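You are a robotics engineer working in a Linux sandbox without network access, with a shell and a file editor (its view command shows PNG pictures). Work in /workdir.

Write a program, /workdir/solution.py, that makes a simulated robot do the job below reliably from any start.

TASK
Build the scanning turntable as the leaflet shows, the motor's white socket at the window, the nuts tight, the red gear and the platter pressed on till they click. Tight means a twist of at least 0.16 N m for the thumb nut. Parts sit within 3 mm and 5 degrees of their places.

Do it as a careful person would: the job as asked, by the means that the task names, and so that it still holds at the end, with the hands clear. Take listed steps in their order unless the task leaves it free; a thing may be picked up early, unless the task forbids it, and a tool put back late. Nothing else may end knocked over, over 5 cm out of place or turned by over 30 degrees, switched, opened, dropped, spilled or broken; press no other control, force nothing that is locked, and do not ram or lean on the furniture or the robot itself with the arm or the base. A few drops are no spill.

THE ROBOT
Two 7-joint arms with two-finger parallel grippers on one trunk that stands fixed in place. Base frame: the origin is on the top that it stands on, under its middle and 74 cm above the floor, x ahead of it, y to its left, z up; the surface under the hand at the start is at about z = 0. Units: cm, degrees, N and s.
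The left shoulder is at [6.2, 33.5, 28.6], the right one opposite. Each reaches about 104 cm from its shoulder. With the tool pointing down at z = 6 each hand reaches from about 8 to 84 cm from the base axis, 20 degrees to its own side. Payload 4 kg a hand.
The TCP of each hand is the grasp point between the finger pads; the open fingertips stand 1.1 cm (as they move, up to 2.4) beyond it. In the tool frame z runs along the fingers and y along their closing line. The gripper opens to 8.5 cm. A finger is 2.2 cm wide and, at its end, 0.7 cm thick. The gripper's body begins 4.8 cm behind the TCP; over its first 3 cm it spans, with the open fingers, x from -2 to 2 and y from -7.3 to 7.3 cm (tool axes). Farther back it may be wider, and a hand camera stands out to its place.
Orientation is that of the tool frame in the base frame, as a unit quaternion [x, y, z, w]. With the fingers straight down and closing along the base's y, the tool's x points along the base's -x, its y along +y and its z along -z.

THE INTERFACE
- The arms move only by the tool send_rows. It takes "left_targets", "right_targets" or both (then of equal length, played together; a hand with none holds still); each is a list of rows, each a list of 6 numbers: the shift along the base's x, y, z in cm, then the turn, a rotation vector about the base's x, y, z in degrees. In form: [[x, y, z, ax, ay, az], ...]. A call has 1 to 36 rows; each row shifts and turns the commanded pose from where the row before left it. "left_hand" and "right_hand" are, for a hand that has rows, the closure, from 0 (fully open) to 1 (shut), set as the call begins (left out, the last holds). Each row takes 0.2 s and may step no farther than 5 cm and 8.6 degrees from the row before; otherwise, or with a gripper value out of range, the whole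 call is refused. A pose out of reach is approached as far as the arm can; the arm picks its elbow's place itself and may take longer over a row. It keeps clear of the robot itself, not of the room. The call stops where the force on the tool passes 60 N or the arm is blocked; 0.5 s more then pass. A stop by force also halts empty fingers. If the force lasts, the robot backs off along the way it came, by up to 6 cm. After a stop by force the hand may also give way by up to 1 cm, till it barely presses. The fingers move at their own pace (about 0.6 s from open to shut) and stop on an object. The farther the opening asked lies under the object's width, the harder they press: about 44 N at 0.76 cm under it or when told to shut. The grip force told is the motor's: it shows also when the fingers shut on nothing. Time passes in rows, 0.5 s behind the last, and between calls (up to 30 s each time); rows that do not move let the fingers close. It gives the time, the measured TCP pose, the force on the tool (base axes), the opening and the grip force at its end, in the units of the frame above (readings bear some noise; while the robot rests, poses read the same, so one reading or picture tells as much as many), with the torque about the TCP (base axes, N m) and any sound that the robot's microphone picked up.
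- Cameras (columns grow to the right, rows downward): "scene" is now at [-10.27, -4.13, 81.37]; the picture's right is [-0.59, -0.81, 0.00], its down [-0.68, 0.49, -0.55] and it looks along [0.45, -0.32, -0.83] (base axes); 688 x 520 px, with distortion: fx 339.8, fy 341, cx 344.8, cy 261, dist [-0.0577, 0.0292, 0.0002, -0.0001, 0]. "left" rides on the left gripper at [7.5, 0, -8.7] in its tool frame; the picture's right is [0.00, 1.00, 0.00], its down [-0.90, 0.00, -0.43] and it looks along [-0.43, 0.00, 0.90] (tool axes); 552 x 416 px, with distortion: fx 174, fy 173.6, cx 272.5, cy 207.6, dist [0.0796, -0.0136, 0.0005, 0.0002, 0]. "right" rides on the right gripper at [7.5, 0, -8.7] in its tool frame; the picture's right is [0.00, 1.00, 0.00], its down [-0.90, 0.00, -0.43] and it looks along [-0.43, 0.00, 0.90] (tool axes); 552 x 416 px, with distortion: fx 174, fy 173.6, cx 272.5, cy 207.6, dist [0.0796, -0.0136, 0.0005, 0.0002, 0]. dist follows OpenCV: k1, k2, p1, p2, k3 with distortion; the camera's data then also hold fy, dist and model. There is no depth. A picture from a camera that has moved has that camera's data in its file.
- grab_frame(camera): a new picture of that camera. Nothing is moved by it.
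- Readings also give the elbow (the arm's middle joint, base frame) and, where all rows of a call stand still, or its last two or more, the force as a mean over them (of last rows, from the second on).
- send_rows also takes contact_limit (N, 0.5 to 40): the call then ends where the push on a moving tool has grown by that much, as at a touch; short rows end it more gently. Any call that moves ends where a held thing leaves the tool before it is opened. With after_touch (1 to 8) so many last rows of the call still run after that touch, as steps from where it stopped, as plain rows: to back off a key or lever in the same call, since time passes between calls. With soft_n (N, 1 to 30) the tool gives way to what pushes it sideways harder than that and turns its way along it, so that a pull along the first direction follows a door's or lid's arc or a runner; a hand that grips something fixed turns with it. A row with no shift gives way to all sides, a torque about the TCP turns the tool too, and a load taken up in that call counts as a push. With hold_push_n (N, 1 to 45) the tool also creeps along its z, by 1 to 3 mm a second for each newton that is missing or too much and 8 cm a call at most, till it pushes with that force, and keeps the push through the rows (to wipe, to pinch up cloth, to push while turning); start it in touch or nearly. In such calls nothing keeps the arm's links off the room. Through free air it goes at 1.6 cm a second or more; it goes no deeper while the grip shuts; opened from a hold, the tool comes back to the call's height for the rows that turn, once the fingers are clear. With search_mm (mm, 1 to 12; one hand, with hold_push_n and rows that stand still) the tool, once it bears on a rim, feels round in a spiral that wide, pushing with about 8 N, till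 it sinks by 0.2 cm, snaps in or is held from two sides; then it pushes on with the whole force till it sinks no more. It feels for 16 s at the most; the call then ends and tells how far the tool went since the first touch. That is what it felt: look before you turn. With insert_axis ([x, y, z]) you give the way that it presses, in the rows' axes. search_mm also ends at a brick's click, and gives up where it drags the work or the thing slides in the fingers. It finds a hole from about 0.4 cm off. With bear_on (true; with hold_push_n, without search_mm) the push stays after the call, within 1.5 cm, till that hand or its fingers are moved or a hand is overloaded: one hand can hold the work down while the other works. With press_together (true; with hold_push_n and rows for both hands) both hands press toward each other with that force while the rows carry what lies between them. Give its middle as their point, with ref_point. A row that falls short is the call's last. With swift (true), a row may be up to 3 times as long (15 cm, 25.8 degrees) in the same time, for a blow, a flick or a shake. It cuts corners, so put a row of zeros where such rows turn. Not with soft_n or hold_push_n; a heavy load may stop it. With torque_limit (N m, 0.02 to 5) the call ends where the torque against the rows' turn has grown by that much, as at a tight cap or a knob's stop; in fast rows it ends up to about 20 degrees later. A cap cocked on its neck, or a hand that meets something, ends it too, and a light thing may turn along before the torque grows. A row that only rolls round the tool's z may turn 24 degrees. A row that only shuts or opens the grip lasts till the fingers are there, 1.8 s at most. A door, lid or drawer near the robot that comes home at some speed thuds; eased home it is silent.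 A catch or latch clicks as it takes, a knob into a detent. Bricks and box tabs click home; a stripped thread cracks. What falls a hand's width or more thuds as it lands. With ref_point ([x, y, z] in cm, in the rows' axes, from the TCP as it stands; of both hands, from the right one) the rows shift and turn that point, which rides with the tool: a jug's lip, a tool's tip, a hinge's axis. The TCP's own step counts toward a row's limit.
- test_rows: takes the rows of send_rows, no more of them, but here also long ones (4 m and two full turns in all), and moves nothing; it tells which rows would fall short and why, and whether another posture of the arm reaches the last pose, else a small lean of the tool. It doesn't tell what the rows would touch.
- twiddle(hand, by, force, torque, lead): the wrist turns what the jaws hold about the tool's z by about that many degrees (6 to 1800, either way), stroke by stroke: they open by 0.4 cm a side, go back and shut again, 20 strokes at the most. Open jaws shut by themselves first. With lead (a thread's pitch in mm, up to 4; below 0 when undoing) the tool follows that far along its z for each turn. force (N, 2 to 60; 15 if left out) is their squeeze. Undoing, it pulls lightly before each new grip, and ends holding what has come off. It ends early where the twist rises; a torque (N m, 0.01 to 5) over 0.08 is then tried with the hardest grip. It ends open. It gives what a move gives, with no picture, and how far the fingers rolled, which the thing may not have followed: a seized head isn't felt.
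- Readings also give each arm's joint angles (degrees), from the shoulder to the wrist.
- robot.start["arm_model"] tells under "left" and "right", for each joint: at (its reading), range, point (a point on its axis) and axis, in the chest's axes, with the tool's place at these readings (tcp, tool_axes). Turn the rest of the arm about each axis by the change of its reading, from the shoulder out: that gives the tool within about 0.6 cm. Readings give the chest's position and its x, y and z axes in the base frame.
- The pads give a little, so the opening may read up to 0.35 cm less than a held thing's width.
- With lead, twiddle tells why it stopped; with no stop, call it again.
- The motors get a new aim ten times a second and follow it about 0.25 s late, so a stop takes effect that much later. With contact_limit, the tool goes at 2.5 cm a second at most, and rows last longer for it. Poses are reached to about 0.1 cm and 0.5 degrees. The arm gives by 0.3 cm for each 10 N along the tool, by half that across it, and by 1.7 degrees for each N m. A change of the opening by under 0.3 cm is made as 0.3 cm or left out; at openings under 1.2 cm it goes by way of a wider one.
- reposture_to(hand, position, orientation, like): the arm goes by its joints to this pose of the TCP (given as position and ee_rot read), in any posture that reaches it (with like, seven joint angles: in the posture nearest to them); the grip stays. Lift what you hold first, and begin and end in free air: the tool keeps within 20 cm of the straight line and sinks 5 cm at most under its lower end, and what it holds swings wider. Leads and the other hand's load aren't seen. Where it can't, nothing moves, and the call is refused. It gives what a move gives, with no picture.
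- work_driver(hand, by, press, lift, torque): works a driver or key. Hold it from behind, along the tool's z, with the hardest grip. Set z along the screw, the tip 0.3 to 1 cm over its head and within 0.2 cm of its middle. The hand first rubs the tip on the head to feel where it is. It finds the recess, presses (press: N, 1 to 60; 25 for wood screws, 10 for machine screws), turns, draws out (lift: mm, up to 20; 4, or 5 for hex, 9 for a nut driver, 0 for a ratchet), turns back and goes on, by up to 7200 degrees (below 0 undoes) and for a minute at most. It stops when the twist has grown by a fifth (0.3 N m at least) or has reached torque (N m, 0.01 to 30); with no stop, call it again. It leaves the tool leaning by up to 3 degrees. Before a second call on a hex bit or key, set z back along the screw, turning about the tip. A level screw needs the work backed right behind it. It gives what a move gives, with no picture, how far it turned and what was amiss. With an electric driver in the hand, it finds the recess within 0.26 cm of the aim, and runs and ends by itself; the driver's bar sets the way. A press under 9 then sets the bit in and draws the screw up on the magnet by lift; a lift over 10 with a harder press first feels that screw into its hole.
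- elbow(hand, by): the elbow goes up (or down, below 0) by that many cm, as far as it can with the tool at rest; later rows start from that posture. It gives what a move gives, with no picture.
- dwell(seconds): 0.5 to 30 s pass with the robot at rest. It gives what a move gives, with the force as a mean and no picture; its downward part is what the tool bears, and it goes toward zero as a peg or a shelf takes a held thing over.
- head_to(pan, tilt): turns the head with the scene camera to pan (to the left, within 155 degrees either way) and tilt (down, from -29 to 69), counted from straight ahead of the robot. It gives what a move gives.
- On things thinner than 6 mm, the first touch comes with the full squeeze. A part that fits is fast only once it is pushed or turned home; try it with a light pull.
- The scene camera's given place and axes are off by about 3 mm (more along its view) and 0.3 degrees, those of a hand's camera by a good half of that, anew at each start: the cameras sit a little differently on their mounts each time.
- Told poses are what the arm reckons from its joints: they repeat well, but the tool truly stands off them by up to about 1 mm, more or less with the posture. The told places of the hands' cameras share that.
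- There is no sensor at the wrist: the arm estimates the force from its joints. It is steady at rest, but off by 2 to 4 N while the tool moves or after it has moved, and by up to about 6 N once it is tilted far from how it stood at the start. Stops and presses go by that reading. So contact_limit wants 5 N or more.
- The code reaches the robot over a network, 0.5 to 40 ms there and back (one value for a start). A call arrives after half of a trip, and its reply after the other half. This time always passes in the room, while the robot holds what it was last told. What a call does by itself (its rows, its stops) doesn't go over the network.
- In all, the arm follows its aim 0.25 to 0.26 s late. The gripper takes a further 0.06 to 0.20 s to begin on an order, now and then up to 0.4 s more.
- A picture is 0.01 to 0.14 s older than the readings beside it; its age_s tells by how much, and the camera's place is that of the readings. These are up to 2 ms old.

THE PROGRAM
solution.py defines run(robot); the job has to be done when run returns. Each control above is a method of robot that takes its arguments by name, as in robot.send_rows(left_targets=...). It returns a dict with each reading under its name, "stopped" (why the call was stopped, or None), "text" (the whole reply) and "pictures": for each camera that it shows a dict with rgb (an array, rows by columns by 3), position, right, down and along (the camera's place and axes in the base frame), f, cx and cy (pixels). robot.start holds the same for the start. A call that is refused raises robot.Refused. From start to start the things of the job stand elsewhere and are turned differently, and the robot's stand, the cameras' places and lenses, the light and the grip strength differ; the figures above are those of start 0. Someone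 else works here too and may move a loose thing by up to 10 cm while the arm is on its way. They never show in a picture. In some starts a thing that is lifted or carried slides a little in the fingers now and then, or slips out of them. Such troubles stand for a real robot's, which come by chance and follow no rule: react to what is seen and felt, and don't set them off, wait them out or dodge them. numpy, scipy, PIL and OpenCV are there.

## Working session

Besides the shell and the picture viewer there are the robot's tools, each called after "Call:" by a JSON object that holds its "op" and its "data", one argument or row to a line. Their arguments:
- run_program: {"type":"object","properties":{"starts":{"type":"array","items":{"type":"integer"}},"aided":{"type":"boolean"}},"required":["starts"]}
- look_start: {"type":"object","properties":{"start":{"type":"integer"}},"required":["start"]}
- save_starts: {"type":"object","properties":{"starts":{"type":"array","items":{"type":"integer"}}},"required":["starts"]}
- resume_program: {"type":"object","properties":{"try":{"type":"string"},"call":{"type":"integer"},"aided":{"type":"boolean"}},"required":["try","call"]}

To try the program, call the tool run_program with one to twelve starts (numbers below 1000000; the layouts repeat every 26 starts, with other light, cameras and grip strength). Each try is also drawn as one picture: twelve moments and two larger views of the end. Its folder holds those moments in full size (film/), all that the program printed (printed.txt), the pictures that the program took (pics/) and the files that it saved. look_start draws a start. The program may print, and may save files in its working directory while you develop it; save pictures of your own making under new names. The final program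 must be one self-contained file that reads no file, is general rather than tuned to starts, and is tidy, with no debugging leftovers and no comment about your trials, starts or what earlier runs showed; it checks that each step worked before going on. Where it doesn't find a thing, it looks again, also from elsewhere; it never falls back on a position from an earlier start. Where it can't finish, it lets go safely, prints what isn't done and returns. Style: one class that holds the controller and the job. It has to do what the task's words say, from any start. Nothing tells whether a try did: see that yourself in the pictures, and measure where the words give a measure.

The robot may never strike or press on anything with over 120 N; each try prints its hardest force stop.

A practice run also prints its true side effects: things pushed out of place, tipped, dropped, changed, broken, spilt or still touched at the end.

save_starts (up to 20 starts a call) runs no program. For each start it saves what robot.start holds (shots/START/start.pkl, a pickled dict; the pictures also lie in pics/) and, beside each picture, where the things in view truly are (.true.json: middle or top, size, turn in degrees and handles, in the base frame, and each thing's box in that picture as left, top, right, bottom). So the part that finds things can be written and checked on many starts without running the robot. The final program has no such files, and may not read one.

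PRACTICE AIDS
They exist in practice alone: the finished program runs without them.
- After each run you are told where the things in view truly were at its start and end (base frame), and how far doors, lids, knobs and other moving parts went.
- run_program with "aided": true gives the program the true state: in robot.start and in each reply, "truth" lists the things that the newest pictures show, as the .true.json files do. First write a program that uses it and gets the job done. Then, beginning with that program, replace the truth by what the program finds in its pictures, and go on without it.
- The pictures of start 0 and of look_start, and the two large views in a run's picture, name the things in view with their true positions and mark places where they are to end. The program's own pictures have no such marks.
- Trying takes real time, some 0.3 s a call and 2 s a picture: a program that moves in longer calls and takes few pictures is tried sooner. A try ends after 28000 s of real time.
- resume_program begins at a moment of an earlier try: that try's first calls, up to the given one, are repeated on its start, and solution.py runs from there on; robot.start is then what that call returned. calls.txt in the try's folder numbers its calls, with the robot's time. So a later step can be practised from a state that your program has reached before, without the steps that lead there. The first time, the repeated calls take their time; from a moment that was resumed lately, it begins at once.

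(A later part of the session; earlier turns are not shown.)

```bash
cd /workdir/dev; cat p3_shapes.py p4_see.py
```

```text
# ---------------------------------------------------------------- shapes

RAY_STEPS = np.linspace(0.3, 3.6, 30)[:, None] ** 2


def prism(outer, low, high, hole=0.0, at=(0, 0, 0), crisp=True):
    """An upright solid. Its outline and its hole are each a radius or an oblong().

    One that isn't crisp, such as a row of teeth, takes up room but shows no edges.
    """
    return SimpleNamespace(outer=outer, hole=hole, low=low, high=high, frame=shift(*at), crisp=crisp)


def bored(outer, low, high, hole):
    """A prism with a hole too narrow to see into."""
    return [prism(outer, low, high, hole), prism(hole + 0.05, low + 0.1, high - 0.1, crisp=False)]


def oblong(half_x, half_y, corner=np.inf):
    """The outline of a rectangle, its corners cut off at this distance from the middle."""
    return half_x, half_y, corner


def outside(outline, x, y):
    """About how far points in a plane lie outside an outline."""
    if np.ndim(outline) == 0:
        return np.hypot(x, y) - outline
    x, y = abs(x), abs(y)
    return np.maximum(np.maximum(x - outline[0], y - outline[1]), (x + y) / np.sqrt(2) - outline[2])


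@lru_cache
def traced(outline):
    """An outline's points, anticlockwise."""
    ways = polar(1, np.arange(720) / 2)
    if np.ndim(outline) == 0:
        return outline * ways
    x, y, _ = abs(ways).T
    return ways / np.max([x / outline[0], y / outline[1], (x + y) / np.sqrt(2) / outline[2]], 0)[:, None]


def placed(frame, shape):
    """The solids of a shape that stands at this pose."""
    return [SimpleNamespace(**{**vars(solid), "frame": frame @ solid.frame}) for solid in shape]


def distance(shape, points):
    """About how far each point is from a shape, a list of solids; below zero inside it."""
    nearest = np.full(points.shape[:-1], np.inf)
    for solid in shape:
        x, y, z = np.moveaxis(transform(inverse(solid.frame), points), -1, 0)
        across = outside(solid.outer, x, y)
        if solid.hole:
            across = np.maximum(across, -outside(solid.hole, x, y))
        nearest = np.minimum(nearest, np.maximum(across, np.maximum(solid.low - z, z - solid.high)))
    return nearest


def rims(solid, spacing):
    """Points on a solid's rims, the edge's direction at each, and a point just outside the wall there."""
    for outline, side in ((solid.outer, 1), (solid.hole, -1)):
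        if outline:
            line = traced(outline)
            run = np.cumsum(np.linalg.norm(line - np.roll(line, 1, 0), axis=1))
            count = int(np.clip(run[-1] / spacing, 16, 240))
            index = np.searchsorted(run, (np.arange(count) + 0.5) * run[-1] / count)
            along = unit(line[(index + 1) % len(line)] - line[index - 1])
            for z, inward in ((solid.low, 1), (solid.high, -1)):
                points = line[index] + z * UP
                yield points, along, points + 0.02 * (side * np.cross(along, UP) + inward * UP)


def flanks(solid, eye, spacing):
    """The same for the two lines where a round solid's wall turns away from the eye."""
    reach = np.hypot(*eye[:2])
    if np.ndim(solid.outer) == 0 and reach > solid.outer:
        heights = np.arange(solid.low + spacing, solid.high - spacing / 2, spacing)
        for side in (-1, 1):
            angle = bearing(eye) + side * np.degrees(np.arccos(solid.outer / reach))
            yield (polar(solid.outer, angle, heights), np.tile(UP, (len(heights), 1)),
                   polar(solid.outer + 0.02, angle, heights))


def in_sight(view, points, shape):
    """Whether a view shows each point, with neither the fingers nor a shape before it."""
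    rays = points[..., None, :] + unit(view.pose[:3, 3] - points)[..., None, :] * RAY_STEPS
    return (distance(shape, rays).min(-1) > -0.01) & (sample(view.clear, project(view, points)) > 0.99)


def edges_seen(shape, view, others=(), spacing=0.2):
    """The points on a shape's edges that nothing hides from a view, and the edge's direction at each."""
    eye, found = view.pose[:3, 3], []
    for solid in (solid for solid in shape if solid.crisp):
        local_eye = transform(inverse(solid.frame), eye)
        for points, along, beside in (*rims(solid, spacing), *flanks(solid, local_eye, spacing)):
            found.append(np.stack([transform(solid.frame, points), along @ solid.frame[:3, :3].T,
                                   transform(solid.frame, beside)], 1))
    points, along, beside = np.moveaxis(np.concatenate(found), 1, 0)
    seen = (distance(shape, beside) > 0) & (abs((unit(eye - points) * along).sum(1)) < 0.95)
    seen[seen] = in_sight(view, points[seen], [*shape, *others])
    return points[seen], along[seen]


# ---------------------------------------------------------------- the kit

POST_ANGLES, POST_CIRCLE = (90, 210, 330), 3.75
POSTS = polar(POST_CIRCLE, POST_ANGLES)

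SHAPES = {
    "board": [prism(oblong(*BOARD_HALF), -BOARD_TOP, 0)],
    "base": [prism(7.5, 0, 5.9, 7.3), prism(7.3, 1.2, 5.4, 6.4), prism(7.3, 0, 1.2),
             prism(oblong(2.45, 2.45), 1.2, 2.7, oblong(2.15, 2.15)),
             *(prism(0.7, 1.2, 4.5, at=post) for post in POSTS),
             *(prism(0.4, 4.5, 8.6, at=post) for post in POSTS),
             *(prism(0.3, 8.6, 8.8, at=post) for post in POSTS)],
    "motor": [prism(oblong(2.11, 2.11, 2.71), 0, 3.8), prism(1.1, 3.8, 4.0), prism(0.25, 4.0, 6.2),
              *(prism(0.2, 3.8, 3.83, at=screw) for screw in polar(2.19, (45, 135, 225, 315)))],
    "sun": [prism(1.75, 0, 1.3, crisp=False), prism(1.0, 1.3, 1.7, crisp=False), *bored(0.8, 1.6, 2.7, 0.25)],
    "spacer": bored(0.7, 0, 1.0, 0.42),
    "bearing": [prism(1.1, 0, 0.7, 0.92), prism(0.92, 0.03, 0.67, 0.6), prism(0.6, 0, 0.7, 0.41)],
    "planet": [prism(2.5, 0, 1.1, 1.94, crisp=False), prism(1.94, 0, 0.7, 1.1), prism(1.94, 0.7, 1.2, 0.76)],
    "ring": [prism(7.1, 0, 2.1, 6.75), prism(6.75, 0, 1.2, 6.35), prism(6.35, 0, 1.1, 5.75, crisp=False)],
    "bridge": [prism(2.1, 0.5, 1.3, 1.15), *(prism(0.6, 0, 0.5, at=post) for post in POSTS),
               *(solid for post in POSTS for solid in placed(shift(*post), bored(1.0, 0.5, 1.3, 0.43))),
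               *(solid for angle in POST_ANGLES
                 for solid in placed(turn(z=angle) @ shift(x=2.45), [prism(oblong(0.7, 0.55), 0.5, 1.3)]))],
    "nut": [*bored(1.2, 0.42, 1.4, 0.4), *bored(0.7, 0, 0.7, 0.4)],
    "platter": [prism(6.75, 0, 2.8), prism(1.1, 2.8, 4.6)],
}


# ---------------------------------------------------------------- seeing

def make_view(picture, tool=None, gap=0.0, mount=np.eye(4)):
    """A picture with its camera, which sits off its told place by mount, and where the fingers hide it."""
    left, _, right = np.linalg.svd(np.transpose([picture[axis] for axis in ("right", "down", "along")]))
    rgb = np.float32(picture["rgb"])
    view = SimpleNamespace(pose=pose(picture["position"], left @ right) @ mount, rgb=rgb,
                           focus=np.array([picture["f"], picture["fy"]]), dist=picture["dist"],
                           centre=np.array([picture["cx"], picture["cy"]]),
                           tones=cv2.GaussianBlur(np.log(rgb + 20), (0, 0), 0.7),
                           clear=np.zeros(rgb.shape[:2], np.float32))
    view.clear[3:-3, 3:-3] = 1
    if tool is not None:
        for box in finger_boxes(gap):
            hull = cv2.convexHull(np.int32(project(view, transform(tool, box_points(box, 1.0))).round()))
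            cv2.fillConvexPoly(view.clear, hull, 0)
        view.clear[300:] = 0
        view.clear = cv2.erode(view.clear, np.ones((3, 3)))
    dx, dy = (cv2.Sobel(view.tones, -1, *order, scale=1 / 8) for order in ((1, 0), (0, 1)))
    energy = (dx * dx + dy * dy).sum(-1)
    scale = np.maximum(energy, 1.5 * cv2.GaussianBlur(energy, (0, 0), 1.5)) + 3 * np.median(energy)
    view.grain = np.stack([(dx * dx - dy * dy).sum(-1), 2 * (dx * dy).sum(-1)], -1) / scale[..., None]
    return view


def normals(view, points, along):
    """Where a view shows points of an edge, and the direction across the edge there."""
    pixels = project(view, points)
    return pixels, unit(project(view, points + 0.01 * along) - pixels)[:, ::-1] * (1, -1)


def support(view, pixels, across):
    """From -1 to 1: how well the picture has an edge at each pixel that is crossed in this direction."""
    x, y = across.T
    return (sample(view.grain, pixels) * np.stack([x * x - y * y, 2 * x * y], -1)).sum(-1)


def nearest_edges(view, pixels, across, width):
    """The picture's edges within this width of the pixels, and a weight for each."""
    steps = np.arange(-width - 1, width + 1.1, 0.5)
    profile = sample(view.tones, pixels[:, None] + steps[:, None] * across[:, None])
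    slope = np.linalg.norm(profile[:, 2:] - profile[:, :-2], axis=-1)
    before, here, after = slope[:, :-2], slope[:, 1:-1], slope[:, 2:]
    peaks = here * (here >= np.maximum(before, after)) / (1 + (steps[2:-2] / width) ** 2)
    best = np.arange(len(pixels)), peaks.argmax(1)
    offset = steps[2:-2][best[1]] + 0.25 * ((after - before) / np.maximum(2 * here - before - after, 1e-6))[best]
    weight = (peaks[best] > 0).astype(float)
    found = pixels + (offset * weight)[:, None] * across
    return found, weight * np.maximum(support(view, found, across), 0)


def refine(shape, frame, views, slack, others=(), widths=(2.5, 1.5, 1.0), mount_slack=np.zeros(6)):
    """Moves a shape till its edges lie on those of the views.

    slack tells how far it may shift along and turn about its own axes, mount_slack the same for the
    camera. Gives the pose, the edges' mean support, and the change of the camera's mount.
    """
    slack = np.r_[slack, mount_slack]
    free = np.eye(12)[slack > 0] * slack

    def moved(values):
        step = values @ free
        return frame @ shift(*step[:3]) @ turn(*step[3:6]), shift(*step[6:9]) @ turn(*step[9:])

    def misses(values, marks):
        place, mount = moved(values)
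        return np.concatenate([
            ((project(view, transform(view.pose @ inverse(view.pose @ mount) @ place, points)) - found)
             * across).sum(1) for view, points, found, across in marks])

    seen = [(view, *edges_seen(shape, seen_from(frame, view), placed(inverse(frame), others))) for view in views]
    seen = [entry for entry in seen if len(entry[1]) > 5]
    values = np.zeros(len(free))
    if not seen:
        return frame, 0.0, np.eye(4)
    for width in (*widths, None):
        place, mount = moved(values)
        marks, weights = [], []
        for view, points, along in seen:
            pixels, across = normals(seen_from(place, view, mount), points, along)
            if width is None:
                weights.append(support(view, pixels, across))
            else:
                found, weight = nearest_edges(view, pixels, across, width)
                marks.append((view, points, found, across))
                weights.append(weight)
        weights = np.concatenate(weights)
        if width is None:
            return place, weights.mean(), mount
        miss = misses(values, marks)
        slopes = np.stack([misses(values + 1e-3 * unit_step, marks) - miss
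                           for unit_step in np.eye(len(free))], 1) * 1e3
        change = np.zeros(len(free))
        for _ in range(5):
            trust = slopes.T * weights / (1 + ((miss + slopes @ change) / (0.3 * width)) ** 2)
            change = -np.linalg.solve(trust @ slopes + np.eye(len(free)), trust @ miss + values)
        values = values + change


def seen_from(frame, view, mount=np.eye(4)):
    """The view with its camera's pose told in this frame."""
    return SimpleNamespace(**{**vars(view), "pose": inverse(frame) @ view.pose @ mount})
```

```bash
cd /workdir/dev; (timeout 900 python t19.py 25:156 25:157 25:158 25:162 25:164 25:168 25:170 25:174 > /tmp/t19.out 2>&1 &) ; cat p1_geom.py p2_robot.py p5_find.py
```

```text
"""Builds the scanning turntable of the leaflet with a two-armed robot."""
import time
from functools import lru_cache
from itertools import product
from types import SimpleNamespace

import cv2
import numpy as np
from scipy.spatial.transform import Rotation

# Lengths are in cm, angles in degrees, forces in N. A pose is a 4 x 4 matrix.

HANDS = ("left", "right")
UP = np.array([0.0, 0.0, 1.0])


# ---------------------------------------------------------------- geometry

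def pose(position=(0, 0, 0), rotation=np.eye(3)):
    out = np.eye(4)
    out[:3, :3], out[:3, 3] = rotation, position
    return out


def shift(x=0.0, y=0.0, z=0.0):
    return pose((x, y, z))


def turn(x=0.0, y=0.0, z=0.0):
    """The pose that turns by this rotation vector."""
    return pose(rotation=Rotation.from_rotvec([x, y, z], degrees=True).as_matrix())


def inverse(frame):
    return pose(-frame[:3, :3].T @ frame[:3, 3], frame[:3, :3].T)


def transform(frame, points):
    return np.asarray(points, float) @ frame[:3, :3].T + frame[:3, 3]


def unit(vectors):
    return vectors / np.maximum(np.linalg.norm(vectors, axis=-1, keepdims=True), 1e-9)


def polar(radius, angle, z=0.0):
    angle = np.radians(angle)
    return np.stack(np.broadcast_arrays(radius * np.cos(angle), radius * np.sin(angle), z), -1)


def bearing(vector):
    return np.degrees(np.arctan2(vector[1], vector[0]))


def wrap(angle, period=360.0):
    return (angle + period / 2) % period - period / 2


def tilt_of(frame):
    return np.degrees(np.arccos(np.clip(frame[2, 2], -1, 1)))


def apart(a, b):
    """The level distance between two poses."""
    return np.linalg.norm(a[:2, 3] - b[:2, 3])


def difference(start, end):
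    """The shift and the rotation vector, in base axes, that lead from one pose to another."""
    rotation = Rotation.from_matrix(end[:3, :3] @ start[:3, :3].T)
    return np.r_[end[:3, 3] - start[:3, 3], rotation.as_rotvec(degrees=True)]


def nudged(frame, step):
    """The pose moved by a shift and a rotation vector about its own origin, in base axes."""
    return pose(frame[:3, 3] + step[:3], turn(*step[3:])[:3, :3] @ frame[:3, :3])


def pointing_down(position, heading, lean=0.0):
    """A tool pose with the camera towards the heading; a positive lean lowers the camera."""
    return shift(*position) @ turn(z=heading) @ turn(x=180) @ turn(y=-lean)


# ---------------------------------------------------------------- pictures

def project(view, points):
    """The pixels at which a view shows these points; far outside if behind the lens."""
    local = transform(inverse(view.pose), points)
    depth = np.maximum(local[..., 2], 1e-3)
    x, y = np.clip(local[..., 0] / depth, -2.2, 2.2), np.clip(local[..., 1] / depth, -1.6, 1.6)
    k1, k2, p1, p2, k3 = view.dist
    r2 = np.minimum(x * x + y * y, 4.5)
    gain = 1 + r2 * (k1 + r2 * (k2 + r2 * k3))
    lens = np.stack([x * gain + 2 * p1 * x * y + p2 * (r2 + 2 * x * x),
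                     y * gain + 2 * p2 * x * y + p1 * (r2 + 2 * y * y)], -1)
    return np.where(local[..., 2:] > 0.5, lens * view.focus + view.centre, -99.0)


def sample(image, pixels):
    """The image's values at these pixels, zero outside it."""
    flat = np.float32(pixels).reshape(-1, 2)
    padded = np.resize(flat, (-(-len(flat) // 1024), 1024, 2))
    values = cv2.remap(image, padded, None, cv2.INTER_LINEAR)
    return values.reshape(-1, *image.shape[2:])[:len(flat)].reshape(pixels.shape[:-1] + image.shape[2:])


def grid(frame, half_x, half_y, step):
    """Points on the frame's x-y plane, rows along its y."""
    xs = np.arange(-round(half_x / step), round(half_x / step) + 1) * step
    ys = np.arange(-round(half_y / step), round(half_y / step) + 1) * step
    return transform(frame, np.stack(np.broadcast_arrays(xs[None], ys[:, None], 0.0), -1))


def ramp(value, low, high):
    """Rises from 0 at low to 1 at high."""
    return np.clip((value - low) / (high - low), 0, 1)


# ---------------------------------------------------------------- the robot's shape

FULL_GAP, PAD_HALF = 8.52, 1.1
UPPER_ARM, FOREARM, HAND_LENGTH = 42.1, 31.4, 30.95


def fingertip(gap):
    """How far the fingertips stand beyond the TCP at this opening."""
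    return np.sqrt(5.75 ** 2 - ((gap - 1.14) / 2) ** 2) - 3.25


def finger_boxes(gap):
    """Boxes (x0, x1, y0, y1, z0, z1) in the tool frame that enclose the fingers and the palm."""
    tip, pad = fingertip(gap), gap / 2
    steps = [(PAD_HALF, 0.8, 2.0, 0.0), (1.15, 1.15, 3.0, 2.0), (1.4, 1.7, 3.8, 3.0),
             (1.4, 2.5, 4.4, 3.8), (2.0, 3.1, tip + 4.8, 4.4)]
    fingers = [(-half, half, *sorted((side * pad, side * (pad + thick))), tip - back, tip - front)
               for half, thick, back, front in steps for side in (-1, 1)]
    return fingers + [(-2.0, 2.0, -7.3, 7.3, -9.0, -4.8)]


def box_points(box, spacing):
    """Points on the faces of a box."""
    axes = [np.linspace(a, b, int(np.ceil((b - a) / spacing)) + 1) for a, b in np.reshape(box, (3, 2))]
    points = np.stack(np.meshgrid(*axes), -1).reshape(-1, 3)
    return points[(np.isclose(points, box[::2]) | np.isclose(points, box[1::2])).any(1)]


@lru_cache
def hand_points(gap):
    """Points all over the hand, with its camera and the wrist, in the tool frame."""
    *fingers, palm = finger_boxes(gap)
    body = [box_points(box, 2.0) for box in (palm, (5.5, 9.7, -1.8, 1.8, -12.5, -7.6))]
    rings = [polar(radius, np.arange(0, 360, 30), z)
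             for radius, z in ((4.2, -7), (4.2, -11), (7.5, -16), (5.5, -22), (6.5, -28), (6.5, -35))]
    return np.vstack([box_points(box, 0.8) for box in fingers] + body + rings)


def heading_of(tool):
    return bearing(tool[:3, 1]) + 90


def arm_joints(shoulder, tools):
    """Where an arm with its elbow up has its elbow and its wrist at these tool poses."""
    wrist = tools[..., :3, 3] - HAND_LENGTH * tools[..., :3, 2]
    length = np.linalg.norm(wrist - shoulder, axis=-1, keepdims=True)
    along = (wrist - shoulder) / length
    foot = (UPPER_ARM ** 2 - FOREARM ** 2 + length ** 2) / (2 * length)
    rise = unit(UP - along * along[..., 2:]) * np.sqrt(np.maximum(UPPER_ARM ** 2 - foot ** 2, 0))
    return shoulder + along * foot + rise, wrist


def arm_reaches(shoulder, tools):
    """Whether that arm takes these tool poses well inside its joints' ranges."""
    x, y, z, _ = np.moveaxis(tools[..., :3, :], -1, 0)
    elbow, wrist = arm_joints(shoulder, tools)
    length, forearm = np.linalg.norm(wrist - shoulder, axis=-1), unit(wrist - elbow)
    hinge = np.cross(z, forearm)
    bend = np.degrees(np.arccos(np.clip((z * forearm).sum(-1), -1, 1)))
    roll = np.degrees(np.arctan2((hinge * x).sum(-1), (hinge * y).sum(-1)))
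    bent_back = (hinge * np.cross(forearm, elbow - shoulder)).sum(-1) < 0
    return (length > 25.3) & (length < 72.3) & (bend < 110) & ((abs(roll) < 152) | bent_back & (abs(roll) > 28))


def line(start, end, step=3.0):
    """Poses, a row apart, that lead straight from one pose to another."""
    change = difference(start, end)
    count = max(1, int(np.ceil(max(np.linalg.norm(change[:3]) / step, np.linalg.norm(change[3:]) / 8.0))))
    return [nudged(start, change * (index + 1) / count) for index in range(count)]


def sweep(shoulder, start, end):
    """Tool poses, a row apart, that lead round the shoulder from one pose to another."""
    def split(tool):
        offset, heading = tool[:3, 3] - shoulder, heading_of(tool)
        tilt = Rotation.from_matrix((inverse(pointing_down((0, 0, 0), heading)) @ tool)[:3, :3])
        return np.r_[np.hypot(*offset[:2]), bearing(offset), offset[2],
                     wrap(heading - bearing(offset)), tilt.as_rotvec(degrees=True)]

    first, last = split(start), split(end)
    change = last - first
    length = np.linalg.norm([change[0], np.radians(change[1]) * max(first[0], last[0]), change[2]])
    rotation = np.hypot(change[1] + change[3], np.linalg.norm(change[4:]))
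    count = max(1, int(np.ceil(max(length / 4.5, rotation / 8.0))))
    return [pointing_down(shoulder + polar(radius, around, height), around + roll) @ turn(*tilt)
            for radius, around, height, roll, *tilt in np.linspace(first, last, count + 1)[1:]]


def at_height(frame, height):
    return shift(z=height - frame[2, 3]) @ frame


# ---------------------------------------------------------------- the board

BOARD_HALF, BOARD_TOP = np.array([33.0, 14.0]), 1.2


def chroma(rgb):
    """Red over green, green over blue, and brightness, all as logarithms."""
    logs = np.log(rgb + 8)
    return np.stack([logs[..., 0] - logs[..., 1], logs[..., 1] - logs[..., 2], logs.mean(-1)], -1)


def find_board(view):
    """The board's pose in a view from the head, or None. Its -x end is the one with the blue ring."""
    step, area = 0.5, shift(42, 0, BOARD_TOP)
    points = grid(area, 62, 70, step)
    rgb = sample(view.rgb, project(view, points))
    colour = chroma(rgb)
    warm = np.float32(np.where(rgb.any(-1), np.clip(colour[..., 0], -0.12, 0.18), 0.03))
    patch = grid(np.eye(4), 40, 40, step)
    best = (0, None)
    for yaw in range(0, 180, 2):
        local = transform(turn(z=-yaw), patch)[..., :2]
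        beyond = abs(local) - BOARD_HALF
        sides = []
        for axis, sign in ((0, -1), (0, 1), (1, -1), (1, 1)):
            band = (abs(beyond[..., axis]) < 3) & (beyond[..., 1 - axis] < 0) & (sign * local[..., axis] > 0)
            kernel = np.float32(-np.sign(beyond[..., axis]) * band / band.sum() * 2)
            sides.append(cv2.filter2D(warm, -1, kernel - band * np.float32(kernel.sum() / band.sum())))
        score = np.mean(sides, 0) + np.sort(sides, 0)[:2].mean(0)
        if score.max() > best[0]:
            best = (score.max(), shift(*points.reshape(-1, 3)[score.argmax()]) @ turn(z=yaw))
    score, board = best
    if score < 0.12:
        return None
    local = transform(inverse(board), points)
    blue = (colour[..., 1] < -0.3) & (abs(local[..., :2]) < BOARD_HALF + 3).all(-1)
    if blue.sum() < 20:
        return None
    return board @ turn(z=180 * (local[blue, 0].mean() > 0))


# ---------------------------------------------------------------- finding parts

# Each kind's colour beside the board's wood, as ranges of chroma(); the band of its top, as two radii
# and a height, that has this colour; and the support that its edges get where it is well seen.
LOOKS = {
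    "base": (((-0.17, 0.0), (-9, -0.12), (-9, -0.3)), (0.0, 7.3, 4.5), 0.5),
    "platter": (((-0.15, -0.02), (-0.4, -0.1), (-0.25, 9)), (0.0, 6.6, 2.8), 0.6),
    "ring": (((-9, -0.3), (-9, -0.4), (-9, 9)), (6.0, 7.1, 1.5), 0.55),
    "bridge": (((-9, -0.27), (-0.05, 9), (-9, 9)), (1.2, 2.1, 1.3), 0.65),
    "motor": (((-0.16, -0.01), (-0.5, -0.1), (-9, 9)), (0.0, 2.3, 3.8), 0.5),
    "sun": (((0.35, 9), (-9, 0.35), (-9, 9)), (0.0, 1.6, 1.7), 0.55),
    "planet": (((-0.12, 0.11), (0.16, 9), (-9, 9)), (0.8, 2.3, 1.0), 0.55),
    "nut": (((-0.12, 0.5), (0.25, 9), (-9, 9)), (0.0, 1.25, 1.0), 0.7),
    "bearing": (((-0.1, 9), (-0.4, -0.07), (-9, 9)), (0.0, 1.1, 1.4), 0.55),
    "spacer": (((-0.15, 0.0), (-0.4, -0.07), (-0.7, 9)), (0.0, 0.75, 1.3), 0.5),
}
COUNTS = {kind: 3 if kind in ("planet", "nut", "bearing", "spacer") else 1 for kind in LOOKS if kind != "base"}
PEG_HEIGHTS = {"spacer": 1.6, "bearing": 2.0}
LABEL = [prism(oblong(6.2, 1.5), 0, 3, at=(26.5, 12.9, 0))]  # on the board, as pale as the parts on the pegs
REPEATS = {"bridge": 120, "motor": 90}
RIM_POINTS = {kind: np.vstack([transform(solid.frame, points) for solid in shape for points, *_ in rims(solid, 0.3)])
              for kind, shape in SHAPES.items()}
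RADII = {kind: np.hypot(*points.T[:2]).max() for kind, points in RIM_POINTS.items()}
HEIGHTS = {kind: points[:, 2].max() for kind, points in RIM_POINTS.items()}


def seen_on(view, points):
    """The colours that a view shows at these points, and a weight that favours a look from above."""
    pixels = project(view, points)
    steep = np.maximum(unit(view.pose[:3, 3] - points)[..., 2], 0)
    return sample(view.rgb, pixels), sample(view.clear, pixels) * steep ** 12


def wood_colour(views, board):
    samples = [seen_on(view, grid(board, *BOARD_HALF - 1, 1.0)) for view in views]
    return np.median(np.concatenate([chroma(rgb[weight > 0.01]) for rgb, weight in samples]), 0)


def tint(kind, colour):
    """From 0 to 1: how like the kind's these colours are."""
    low, high = np.transpose(LOOKS[kind][0])
    soft = np.array([0.03, 0.05, 0.15])
    return (ramp(colour, low - soft, low + soft) * ramp(colour, high + soft, high - soft)).prod(-1)


def blobs(kind, views, wood, area, half):
    """The places in an area where the kind's colour makes a patch of its size, the clearest first."""
    inner, outer, height = LOOKS[kind][1]
    step, border = min(0.4, outer / 5), outer + 1.2
    points = grid(at_height(area, BOARD_TOP + height), half[0] + border, half[1] + border, step)
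    total, weights = 0, 1e-4
    for view in views:
        rgb, weight = seen_on(view, points)
        total, weights = total + weight * tint(kind, chroma(rgb) - wood), weights + weight
    radius = np.linalg.norm(grid(np.eye(4), border, border, step), axis=-1)
    band, around = (radius >= inner) & (radius <= outer), (radius > outer + 0.4) & (radius < border)
    score = cv2.filter2D(np.float32(total / weights), -1, np.float32(band / band.sum() - around / around.sum()))
    peaks = (score > 0.15) & (score >= cv2.dilate(score, np.ones((2 * round(outer / step) + 1,) * 2)))
    peaks &= (abs(transform(inverse(area), points)[..., :2]) <= half).all(-1)
    order = np.argsort(-score[peaks])
    return list(zip(score[peaks][order], points[peaks][order]))


def align(shape, frame, views, reach, others=()):
    """Shifts a shape level, within reach, to where its edges find most support. Gives that and the pose."""
    shifts = grid(np.eye(4), reach, reach, min(0.25, reach / 6)).reshape(-1, 3)
    total, count = np.zeros(len(shifts)), 1
    for view in views:
        points, along = edges_seen(placed(frame, shape), view, others)
        if len(points):
            points, along = (values[::len(values) // 120 + 1] for values in (points, along))
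            across = normals(view, points, along)[1]
            total += support(view, project(view, shifts[:, None] + points), across).sum(1)
            count += len(points)
    return total.max() / count, shift(*shifts[total.argmax()]) @ frame


def centre_of(kind, frame):
    return transform(frame, HEIGHTS[kind] / 2 * UP)


def span(part):
    """The heights of a part's lowest and highest points."""
    heights = transform(part.frame, RIM_POINTS[part.kind])[:, 2]
    return heights.min(), heights.max()


def lying(kind, place, attitude, floor):
    """The pose of a part that lies on a floor of this height, its middle over a place."""
    frame = shift(*place[:2]) @ attitude @ shift(z=-HEIGHTS[kind] / 2)
    return shift(z=floor - transform(frame, RIM_POINTS[kind])[:, 2].min()) @ frame


def resting_poses(kind, place, board):
    """The ways a part may lie near a place: each a pose, and its slack for refine()."""
    local = transform(inverse(board), place)[:2]
    beyond = abs(local) - BOARD_HALF
    floors = [floor for floor, there in ((BOARD_TOP, beyond.max() < 1), (0, beyond.max() > 0)) if there]
    spins = [turn(z=yaw) for yaw in range(0, REPEATS.get(kind, 1), 8)]
    spin_slack = 5 * (kind in REPEATS)
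    flips = (0, 180) if kind in ("nut", "planet") else (0,)
    for floor in floors + ([PEG_HEIGHTS[kind]] if kind in PEG_HEIGHTS else []):
        for attitude in (turn(x=flip) @ spin for flip in flips for spin in spins):
            yield lying(kind, place, attitude, floor), (0.5, 0.5, 0, 0, 0, spin_slack)
    if RADII[kind] < 3:
        body = shift(z=1.2 * (kind == "motor"))  # the shaft is too thin to show in a patch of colour
        for floor in floors:
            for yaw in range(0, 360, 20):
                yield lying(kind, place, turn(z=yaw) @ turn(x=90), floor) @ body, (0.3, 0.02, 0.3, 2, 8, 0)
            for yaw in range(0, 360, 30) if kind == "nut" else ():
                yield lying(kind, place, turn(z=yaw) @ turn(x=40), floor), (0.3, 0.3, 0.2, 4, 6, 0)
    for axis in np.flatnonzero((abs(beyond) < RADII[kind] + 0.7) & (beyond[::-1] < RADII[kind])):
        outward = board[:3, axis] * np.sign(local[axis])
        for tilt in (12, 20, 28, 38) if RADII[kind] < 5 else ():
            for spin in spins:
                attitude = turn(*tilt * np.cross(UP, outward)) @ spin
                yield lying(kind, place, attitude, 0), (0.4, 0.4, 0.3, 6, 6, spin_slack)


def overlap(kind, frame, views, wood, others):
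    """From 0 to 1: how much of a part's silhouette has its colour, and how well the two patches match."""
    size = np.hypot(RADII[kind], HEIGHTS[kind] / 2)
    both, whole, either = 0, 1e-6, 1e-6
    for view in views:
        points = grid(pose(centre_of(kind, frame), view.pose[:3, :3]), 1.2 * size, 1.2 * size, size / 12)
        depths = np.linspace(1.3, -1.3, 41)[:, None] * size
        rays = points[..., None, :] + unit(view.pose[:3, 3] - points)[..., None, :] * depths
        within = distance(placed(frame, SHAPES[kind]), rays) < 0.03
        inside = within.any(-1)
        front = np.take_along_axis(rays, np.where(inside, within.argmax(-1), 14)[..., None, None], -2)[..., 0, :]
        seen = in_sight(view, front, others)
        coloured = tint(kind, chroma(sample(view.rgb, project(view, points))) - wood)
        both += (seen * inside * coloured).sum()
        whole += (seen * inside).sum()
        either += (seen * np.maximum(inside, coloured)).sum()
    return both / whole, both / either


def locate(kind, place, views, wood, board, reach, others):
    """The part of this kind that best fits the views near a place, with a score that is 1 for a good fit."""
    def rated(score, frame, slack):
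        match = overlap(kind, frame, views, wood, others)[1]
        score /= LOOKS[kind][2]
        return SimpleNamespace(kind=kind, frame=frame, slack=slack, score=score, match=match,
                               merit=score + 2 * match - 0.08 * (slack[2] > 0))

    def refined(start):
        frame = refine(SHAPES[kind], start.frame, views, start.slack, others, (2.0, 1.2))[0]
        frame, score, _ = refine(SHAPES[kind], frame, views, start.slack, others, (2.0, 1.2))
        return rated(score, frame, start.slack)

    starts = sorted((rated(*align(SHAPES[kind], frame, views, reach, others), slack)
                     for frame, slack in resting_poses(kind, place, board)), key=lambda start: -start.merit)
    chosen = [start for index, start in enumerate(starts)  # the best of all, and the best two of each way of lying
              if index < 6 or sum(better.slack == start.slack for better in starts[:index]) < 2]
    return max(map(refined, chosen), key=lambda fit: fit.merit)


def best_views(views, place, count):
    return sorted(views, key=lambda view: -seen_on(view, place)[1])[:count]


def without_base(view, base):
    """A copy of a view in which the base's body, and so whatever lies behind it, counts as hidden."""
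    pixels = project(view, transform(base, [polar(RADII["base"], np.arange(0, 360, 10), z) for z in (0, 5.9)]))
    pixels = pixels[(abs(pixels - view.centre) < 2 * view.centre).all(-1)]
    clear = view.clear.copy()
    if len(pixels) > 2:
        cv2.fillConvexPoly(clear, cv2.convexHull(np.int32(pixels.round())), 0)
    return SimpleNamespace(**{**vars(view), "clear": clear})


def solids(parts):
    return [solid for part in parts for solid in placed(part.frame, SHAPES[part.kind])]


def find_parts(kind, count, views, wood, board, area, half, known):
    """Up to count parts of a kind in an area, other than the known parts, the surest first."""
    found, label = [], placed(board, LABEL if kind in PEG_HEIGHTS else [])
    places = [(colour, place) for colour, place in blobs(kind, views, wood, area, half)
              if not label or distance(label, place) > 0]
    for colour, place in places[:count + 6]:
        near = [part for part in known if apart(part.frame, shift(*place)) < RADII[part.kind] + RADII[kind] + 4]
        if any(part.kind not in ("ring", "bridge") and apart(part.frame, shift(*place)) < RADII[part.kind]
               for part in near + found) or (len(found) >= count and colour < 0.7 * found[count - 1].colour):
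            continue
        part = locate(kind, place, best_views(views, place, 3), wood, board, 0.8 + RADII[kind] / 8,
                      solids(near) + placed(board, SHAPES["board"]))
        part.colour = colour
        if part.score > 0.4 and part.match > 0.25 and part.score + colour + part.match > 1.7:
            found.append(part)
    return sorted(found, key=lambda part: -part.score - part.colour - part.match)[:count]


# Each gear's teeth: their number, a circle that runs through them, and how their colour is mixed.
TEETH = {"sun": (12, 1.45, 1.1, (1, -0.7, -0.7)), "planet": (18, 2.15, 1.05, (0.4, 0.6, -1.2)),
         "ring": (48, 6.05, 1.05, (-1.2, 0, 1))}


def to_tooth(kind, frame, views, others=()):
    """A gear's pose turned about its axis till a tooth lies along its x, and how clear the teeth are."""
    count, radius, height, mix = TEETH[kind]
    angles = np.arange(0, 360, 30 / count)
    points, wave, size = transform(frame, polar(radius, angles, height)), 0, 1e-6
    others = [*others, *placed(frame, [solid for solid in SHAPES[kind] if solid.crisp])]
    for view in views:
        seen, values = in_sight(view, points, others), sample(view.rgb, project(view, points)) @ mix
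        windows = (np.arange(len(angles))[:, None] + np.arange(12)) % len(angles)
        waves = (values * np.exp(1j * np.radians(count * angles)))[windows].sum(1)[seen[windows].all(1)]
        wave, size = wave + waves.sum(), size + abs(waves).sum()
    return frame @ turn(z=np.angle(wave, deg=True) / count), abs(wave) / size


def fit_board(near, views):
    """The board's pose, from views of the hand's camera and a rough pose."""
    starts = [align(SHAPES["board"], near @ turn(z=yaw), views, 3) for yaw in np.arange(-3, 3.1, 0.75)]
    return refine(SHAPES["board"], max(starts, key=lambda start: start[0])[1], views, (1, 1, 0, 0, 0, 2), widths=(4, 3, 2))[0]


def find_base(assembly, near, views, reach):
    """The pose of the base, with what is mounted in it, within reach of a pose, and its edges' support."""
    walls, inside = assembly[:3], assembly[3:]
    frame = align(walls[:1], near, views, reach)[1]
    frame = refine(walls, frame, views, (0.5, 0.5, 0, 0, 0, 0))[0]
    for yaws in (range(0, 120, 3), (0, 120, 240)):
        turns = [frame @ turn(z=yaw) for yaw in yaws]
        frame = max(turns, key=lambda way: align(inside, way, views, 0.05, placed(frame, walls))[0])
        frame, score, _ = refine(assembly, frame, views, (0.5, 0.5, 0, 0, 0, 3))
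    return frame, score


def fit_camera(near, views, more_views):
    """From views all round the empty base: its pose, its edges' support, and how the camera sits on its mount."""
    shape, fits = SHAPES["base"], []
    mounts = [shift(*offset) for offset in grid(np.eye(4), 0.4, 0.4, 0.2).reshape(-1, 3)]
    near = align(shape[:1], near, views, 3)[1]

    def through(mount, views):
        return [seen_from(np.eye(4), view, mount) for view in views]

    for mount in sorted(mounts, key=lambda mount: -align(shape[:3], near, through(mount, views), 0.7)[0])[:4]:
        base = find_base(shape, near, through(mount, views), 0.7)[0]
        for widths in ((3, 2, 1.5), (1.5, 1, 1)):
            base, score, change = refine(shape, base, through(mount, views + more_views), (1, 1, 0.02, 0.1, 0.1, 3), (),
                                         widths, (0.2, 0.2, 0.3, 0.15, 0.15, 0.15))
            mount = mount @ change
        fits.append((base, score, mount))
    return max(fits, key=lambda fit: fit[1])


SOCKET = prism(oblong(0.8, 0.3), 0.3, 1.0, at=(0, -2.42, 0))


def socket_score(frame, views):
    """How well the views show a socket at the motor's -y side: its edges, and a patch as grey as the lid."""
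    motor, greyer = placed(frame, SHAPES["motor"]), []
    points = transform(frame, [[(x, y, 0.9) for x in xs for y in (-2.45, -2.6)]
                               for xs in ((-0.5, -0.2, 0.2, 0.5), (-1.7, -1.4, 1.4, 1.7))])
    lid = transform(frame, polar(1.6, np.arange(0, 360, 45), 3.8))
    for view in views:
        if in_sight(view, points, motor).all():
            on, beside, grey = (chroma(sample(view.rgb, project(view, patch))).mean(0)[:2] for patch in (*points, lid))
            greyer.append(np.linalg.norm(beside - grey) - np.linalg.norm(on - grey))
    return align([SOCKET], frame, views, 0.1, motor)[0] + 2 * np.mean(greyer or 0)


def to_socket(frame, views):
    """The motor's pose turned by quarters till its socket is at its -y side, and the lead over the next best."""
    turns = [frame @ turn(z=yaw) for yaw in (0, 90, 180, 270)]
    scores = [socket_score(way, views) for way in turns]
    return turns[np.argmax(scores)], np.diff(np.sort(scores))[-1]
```

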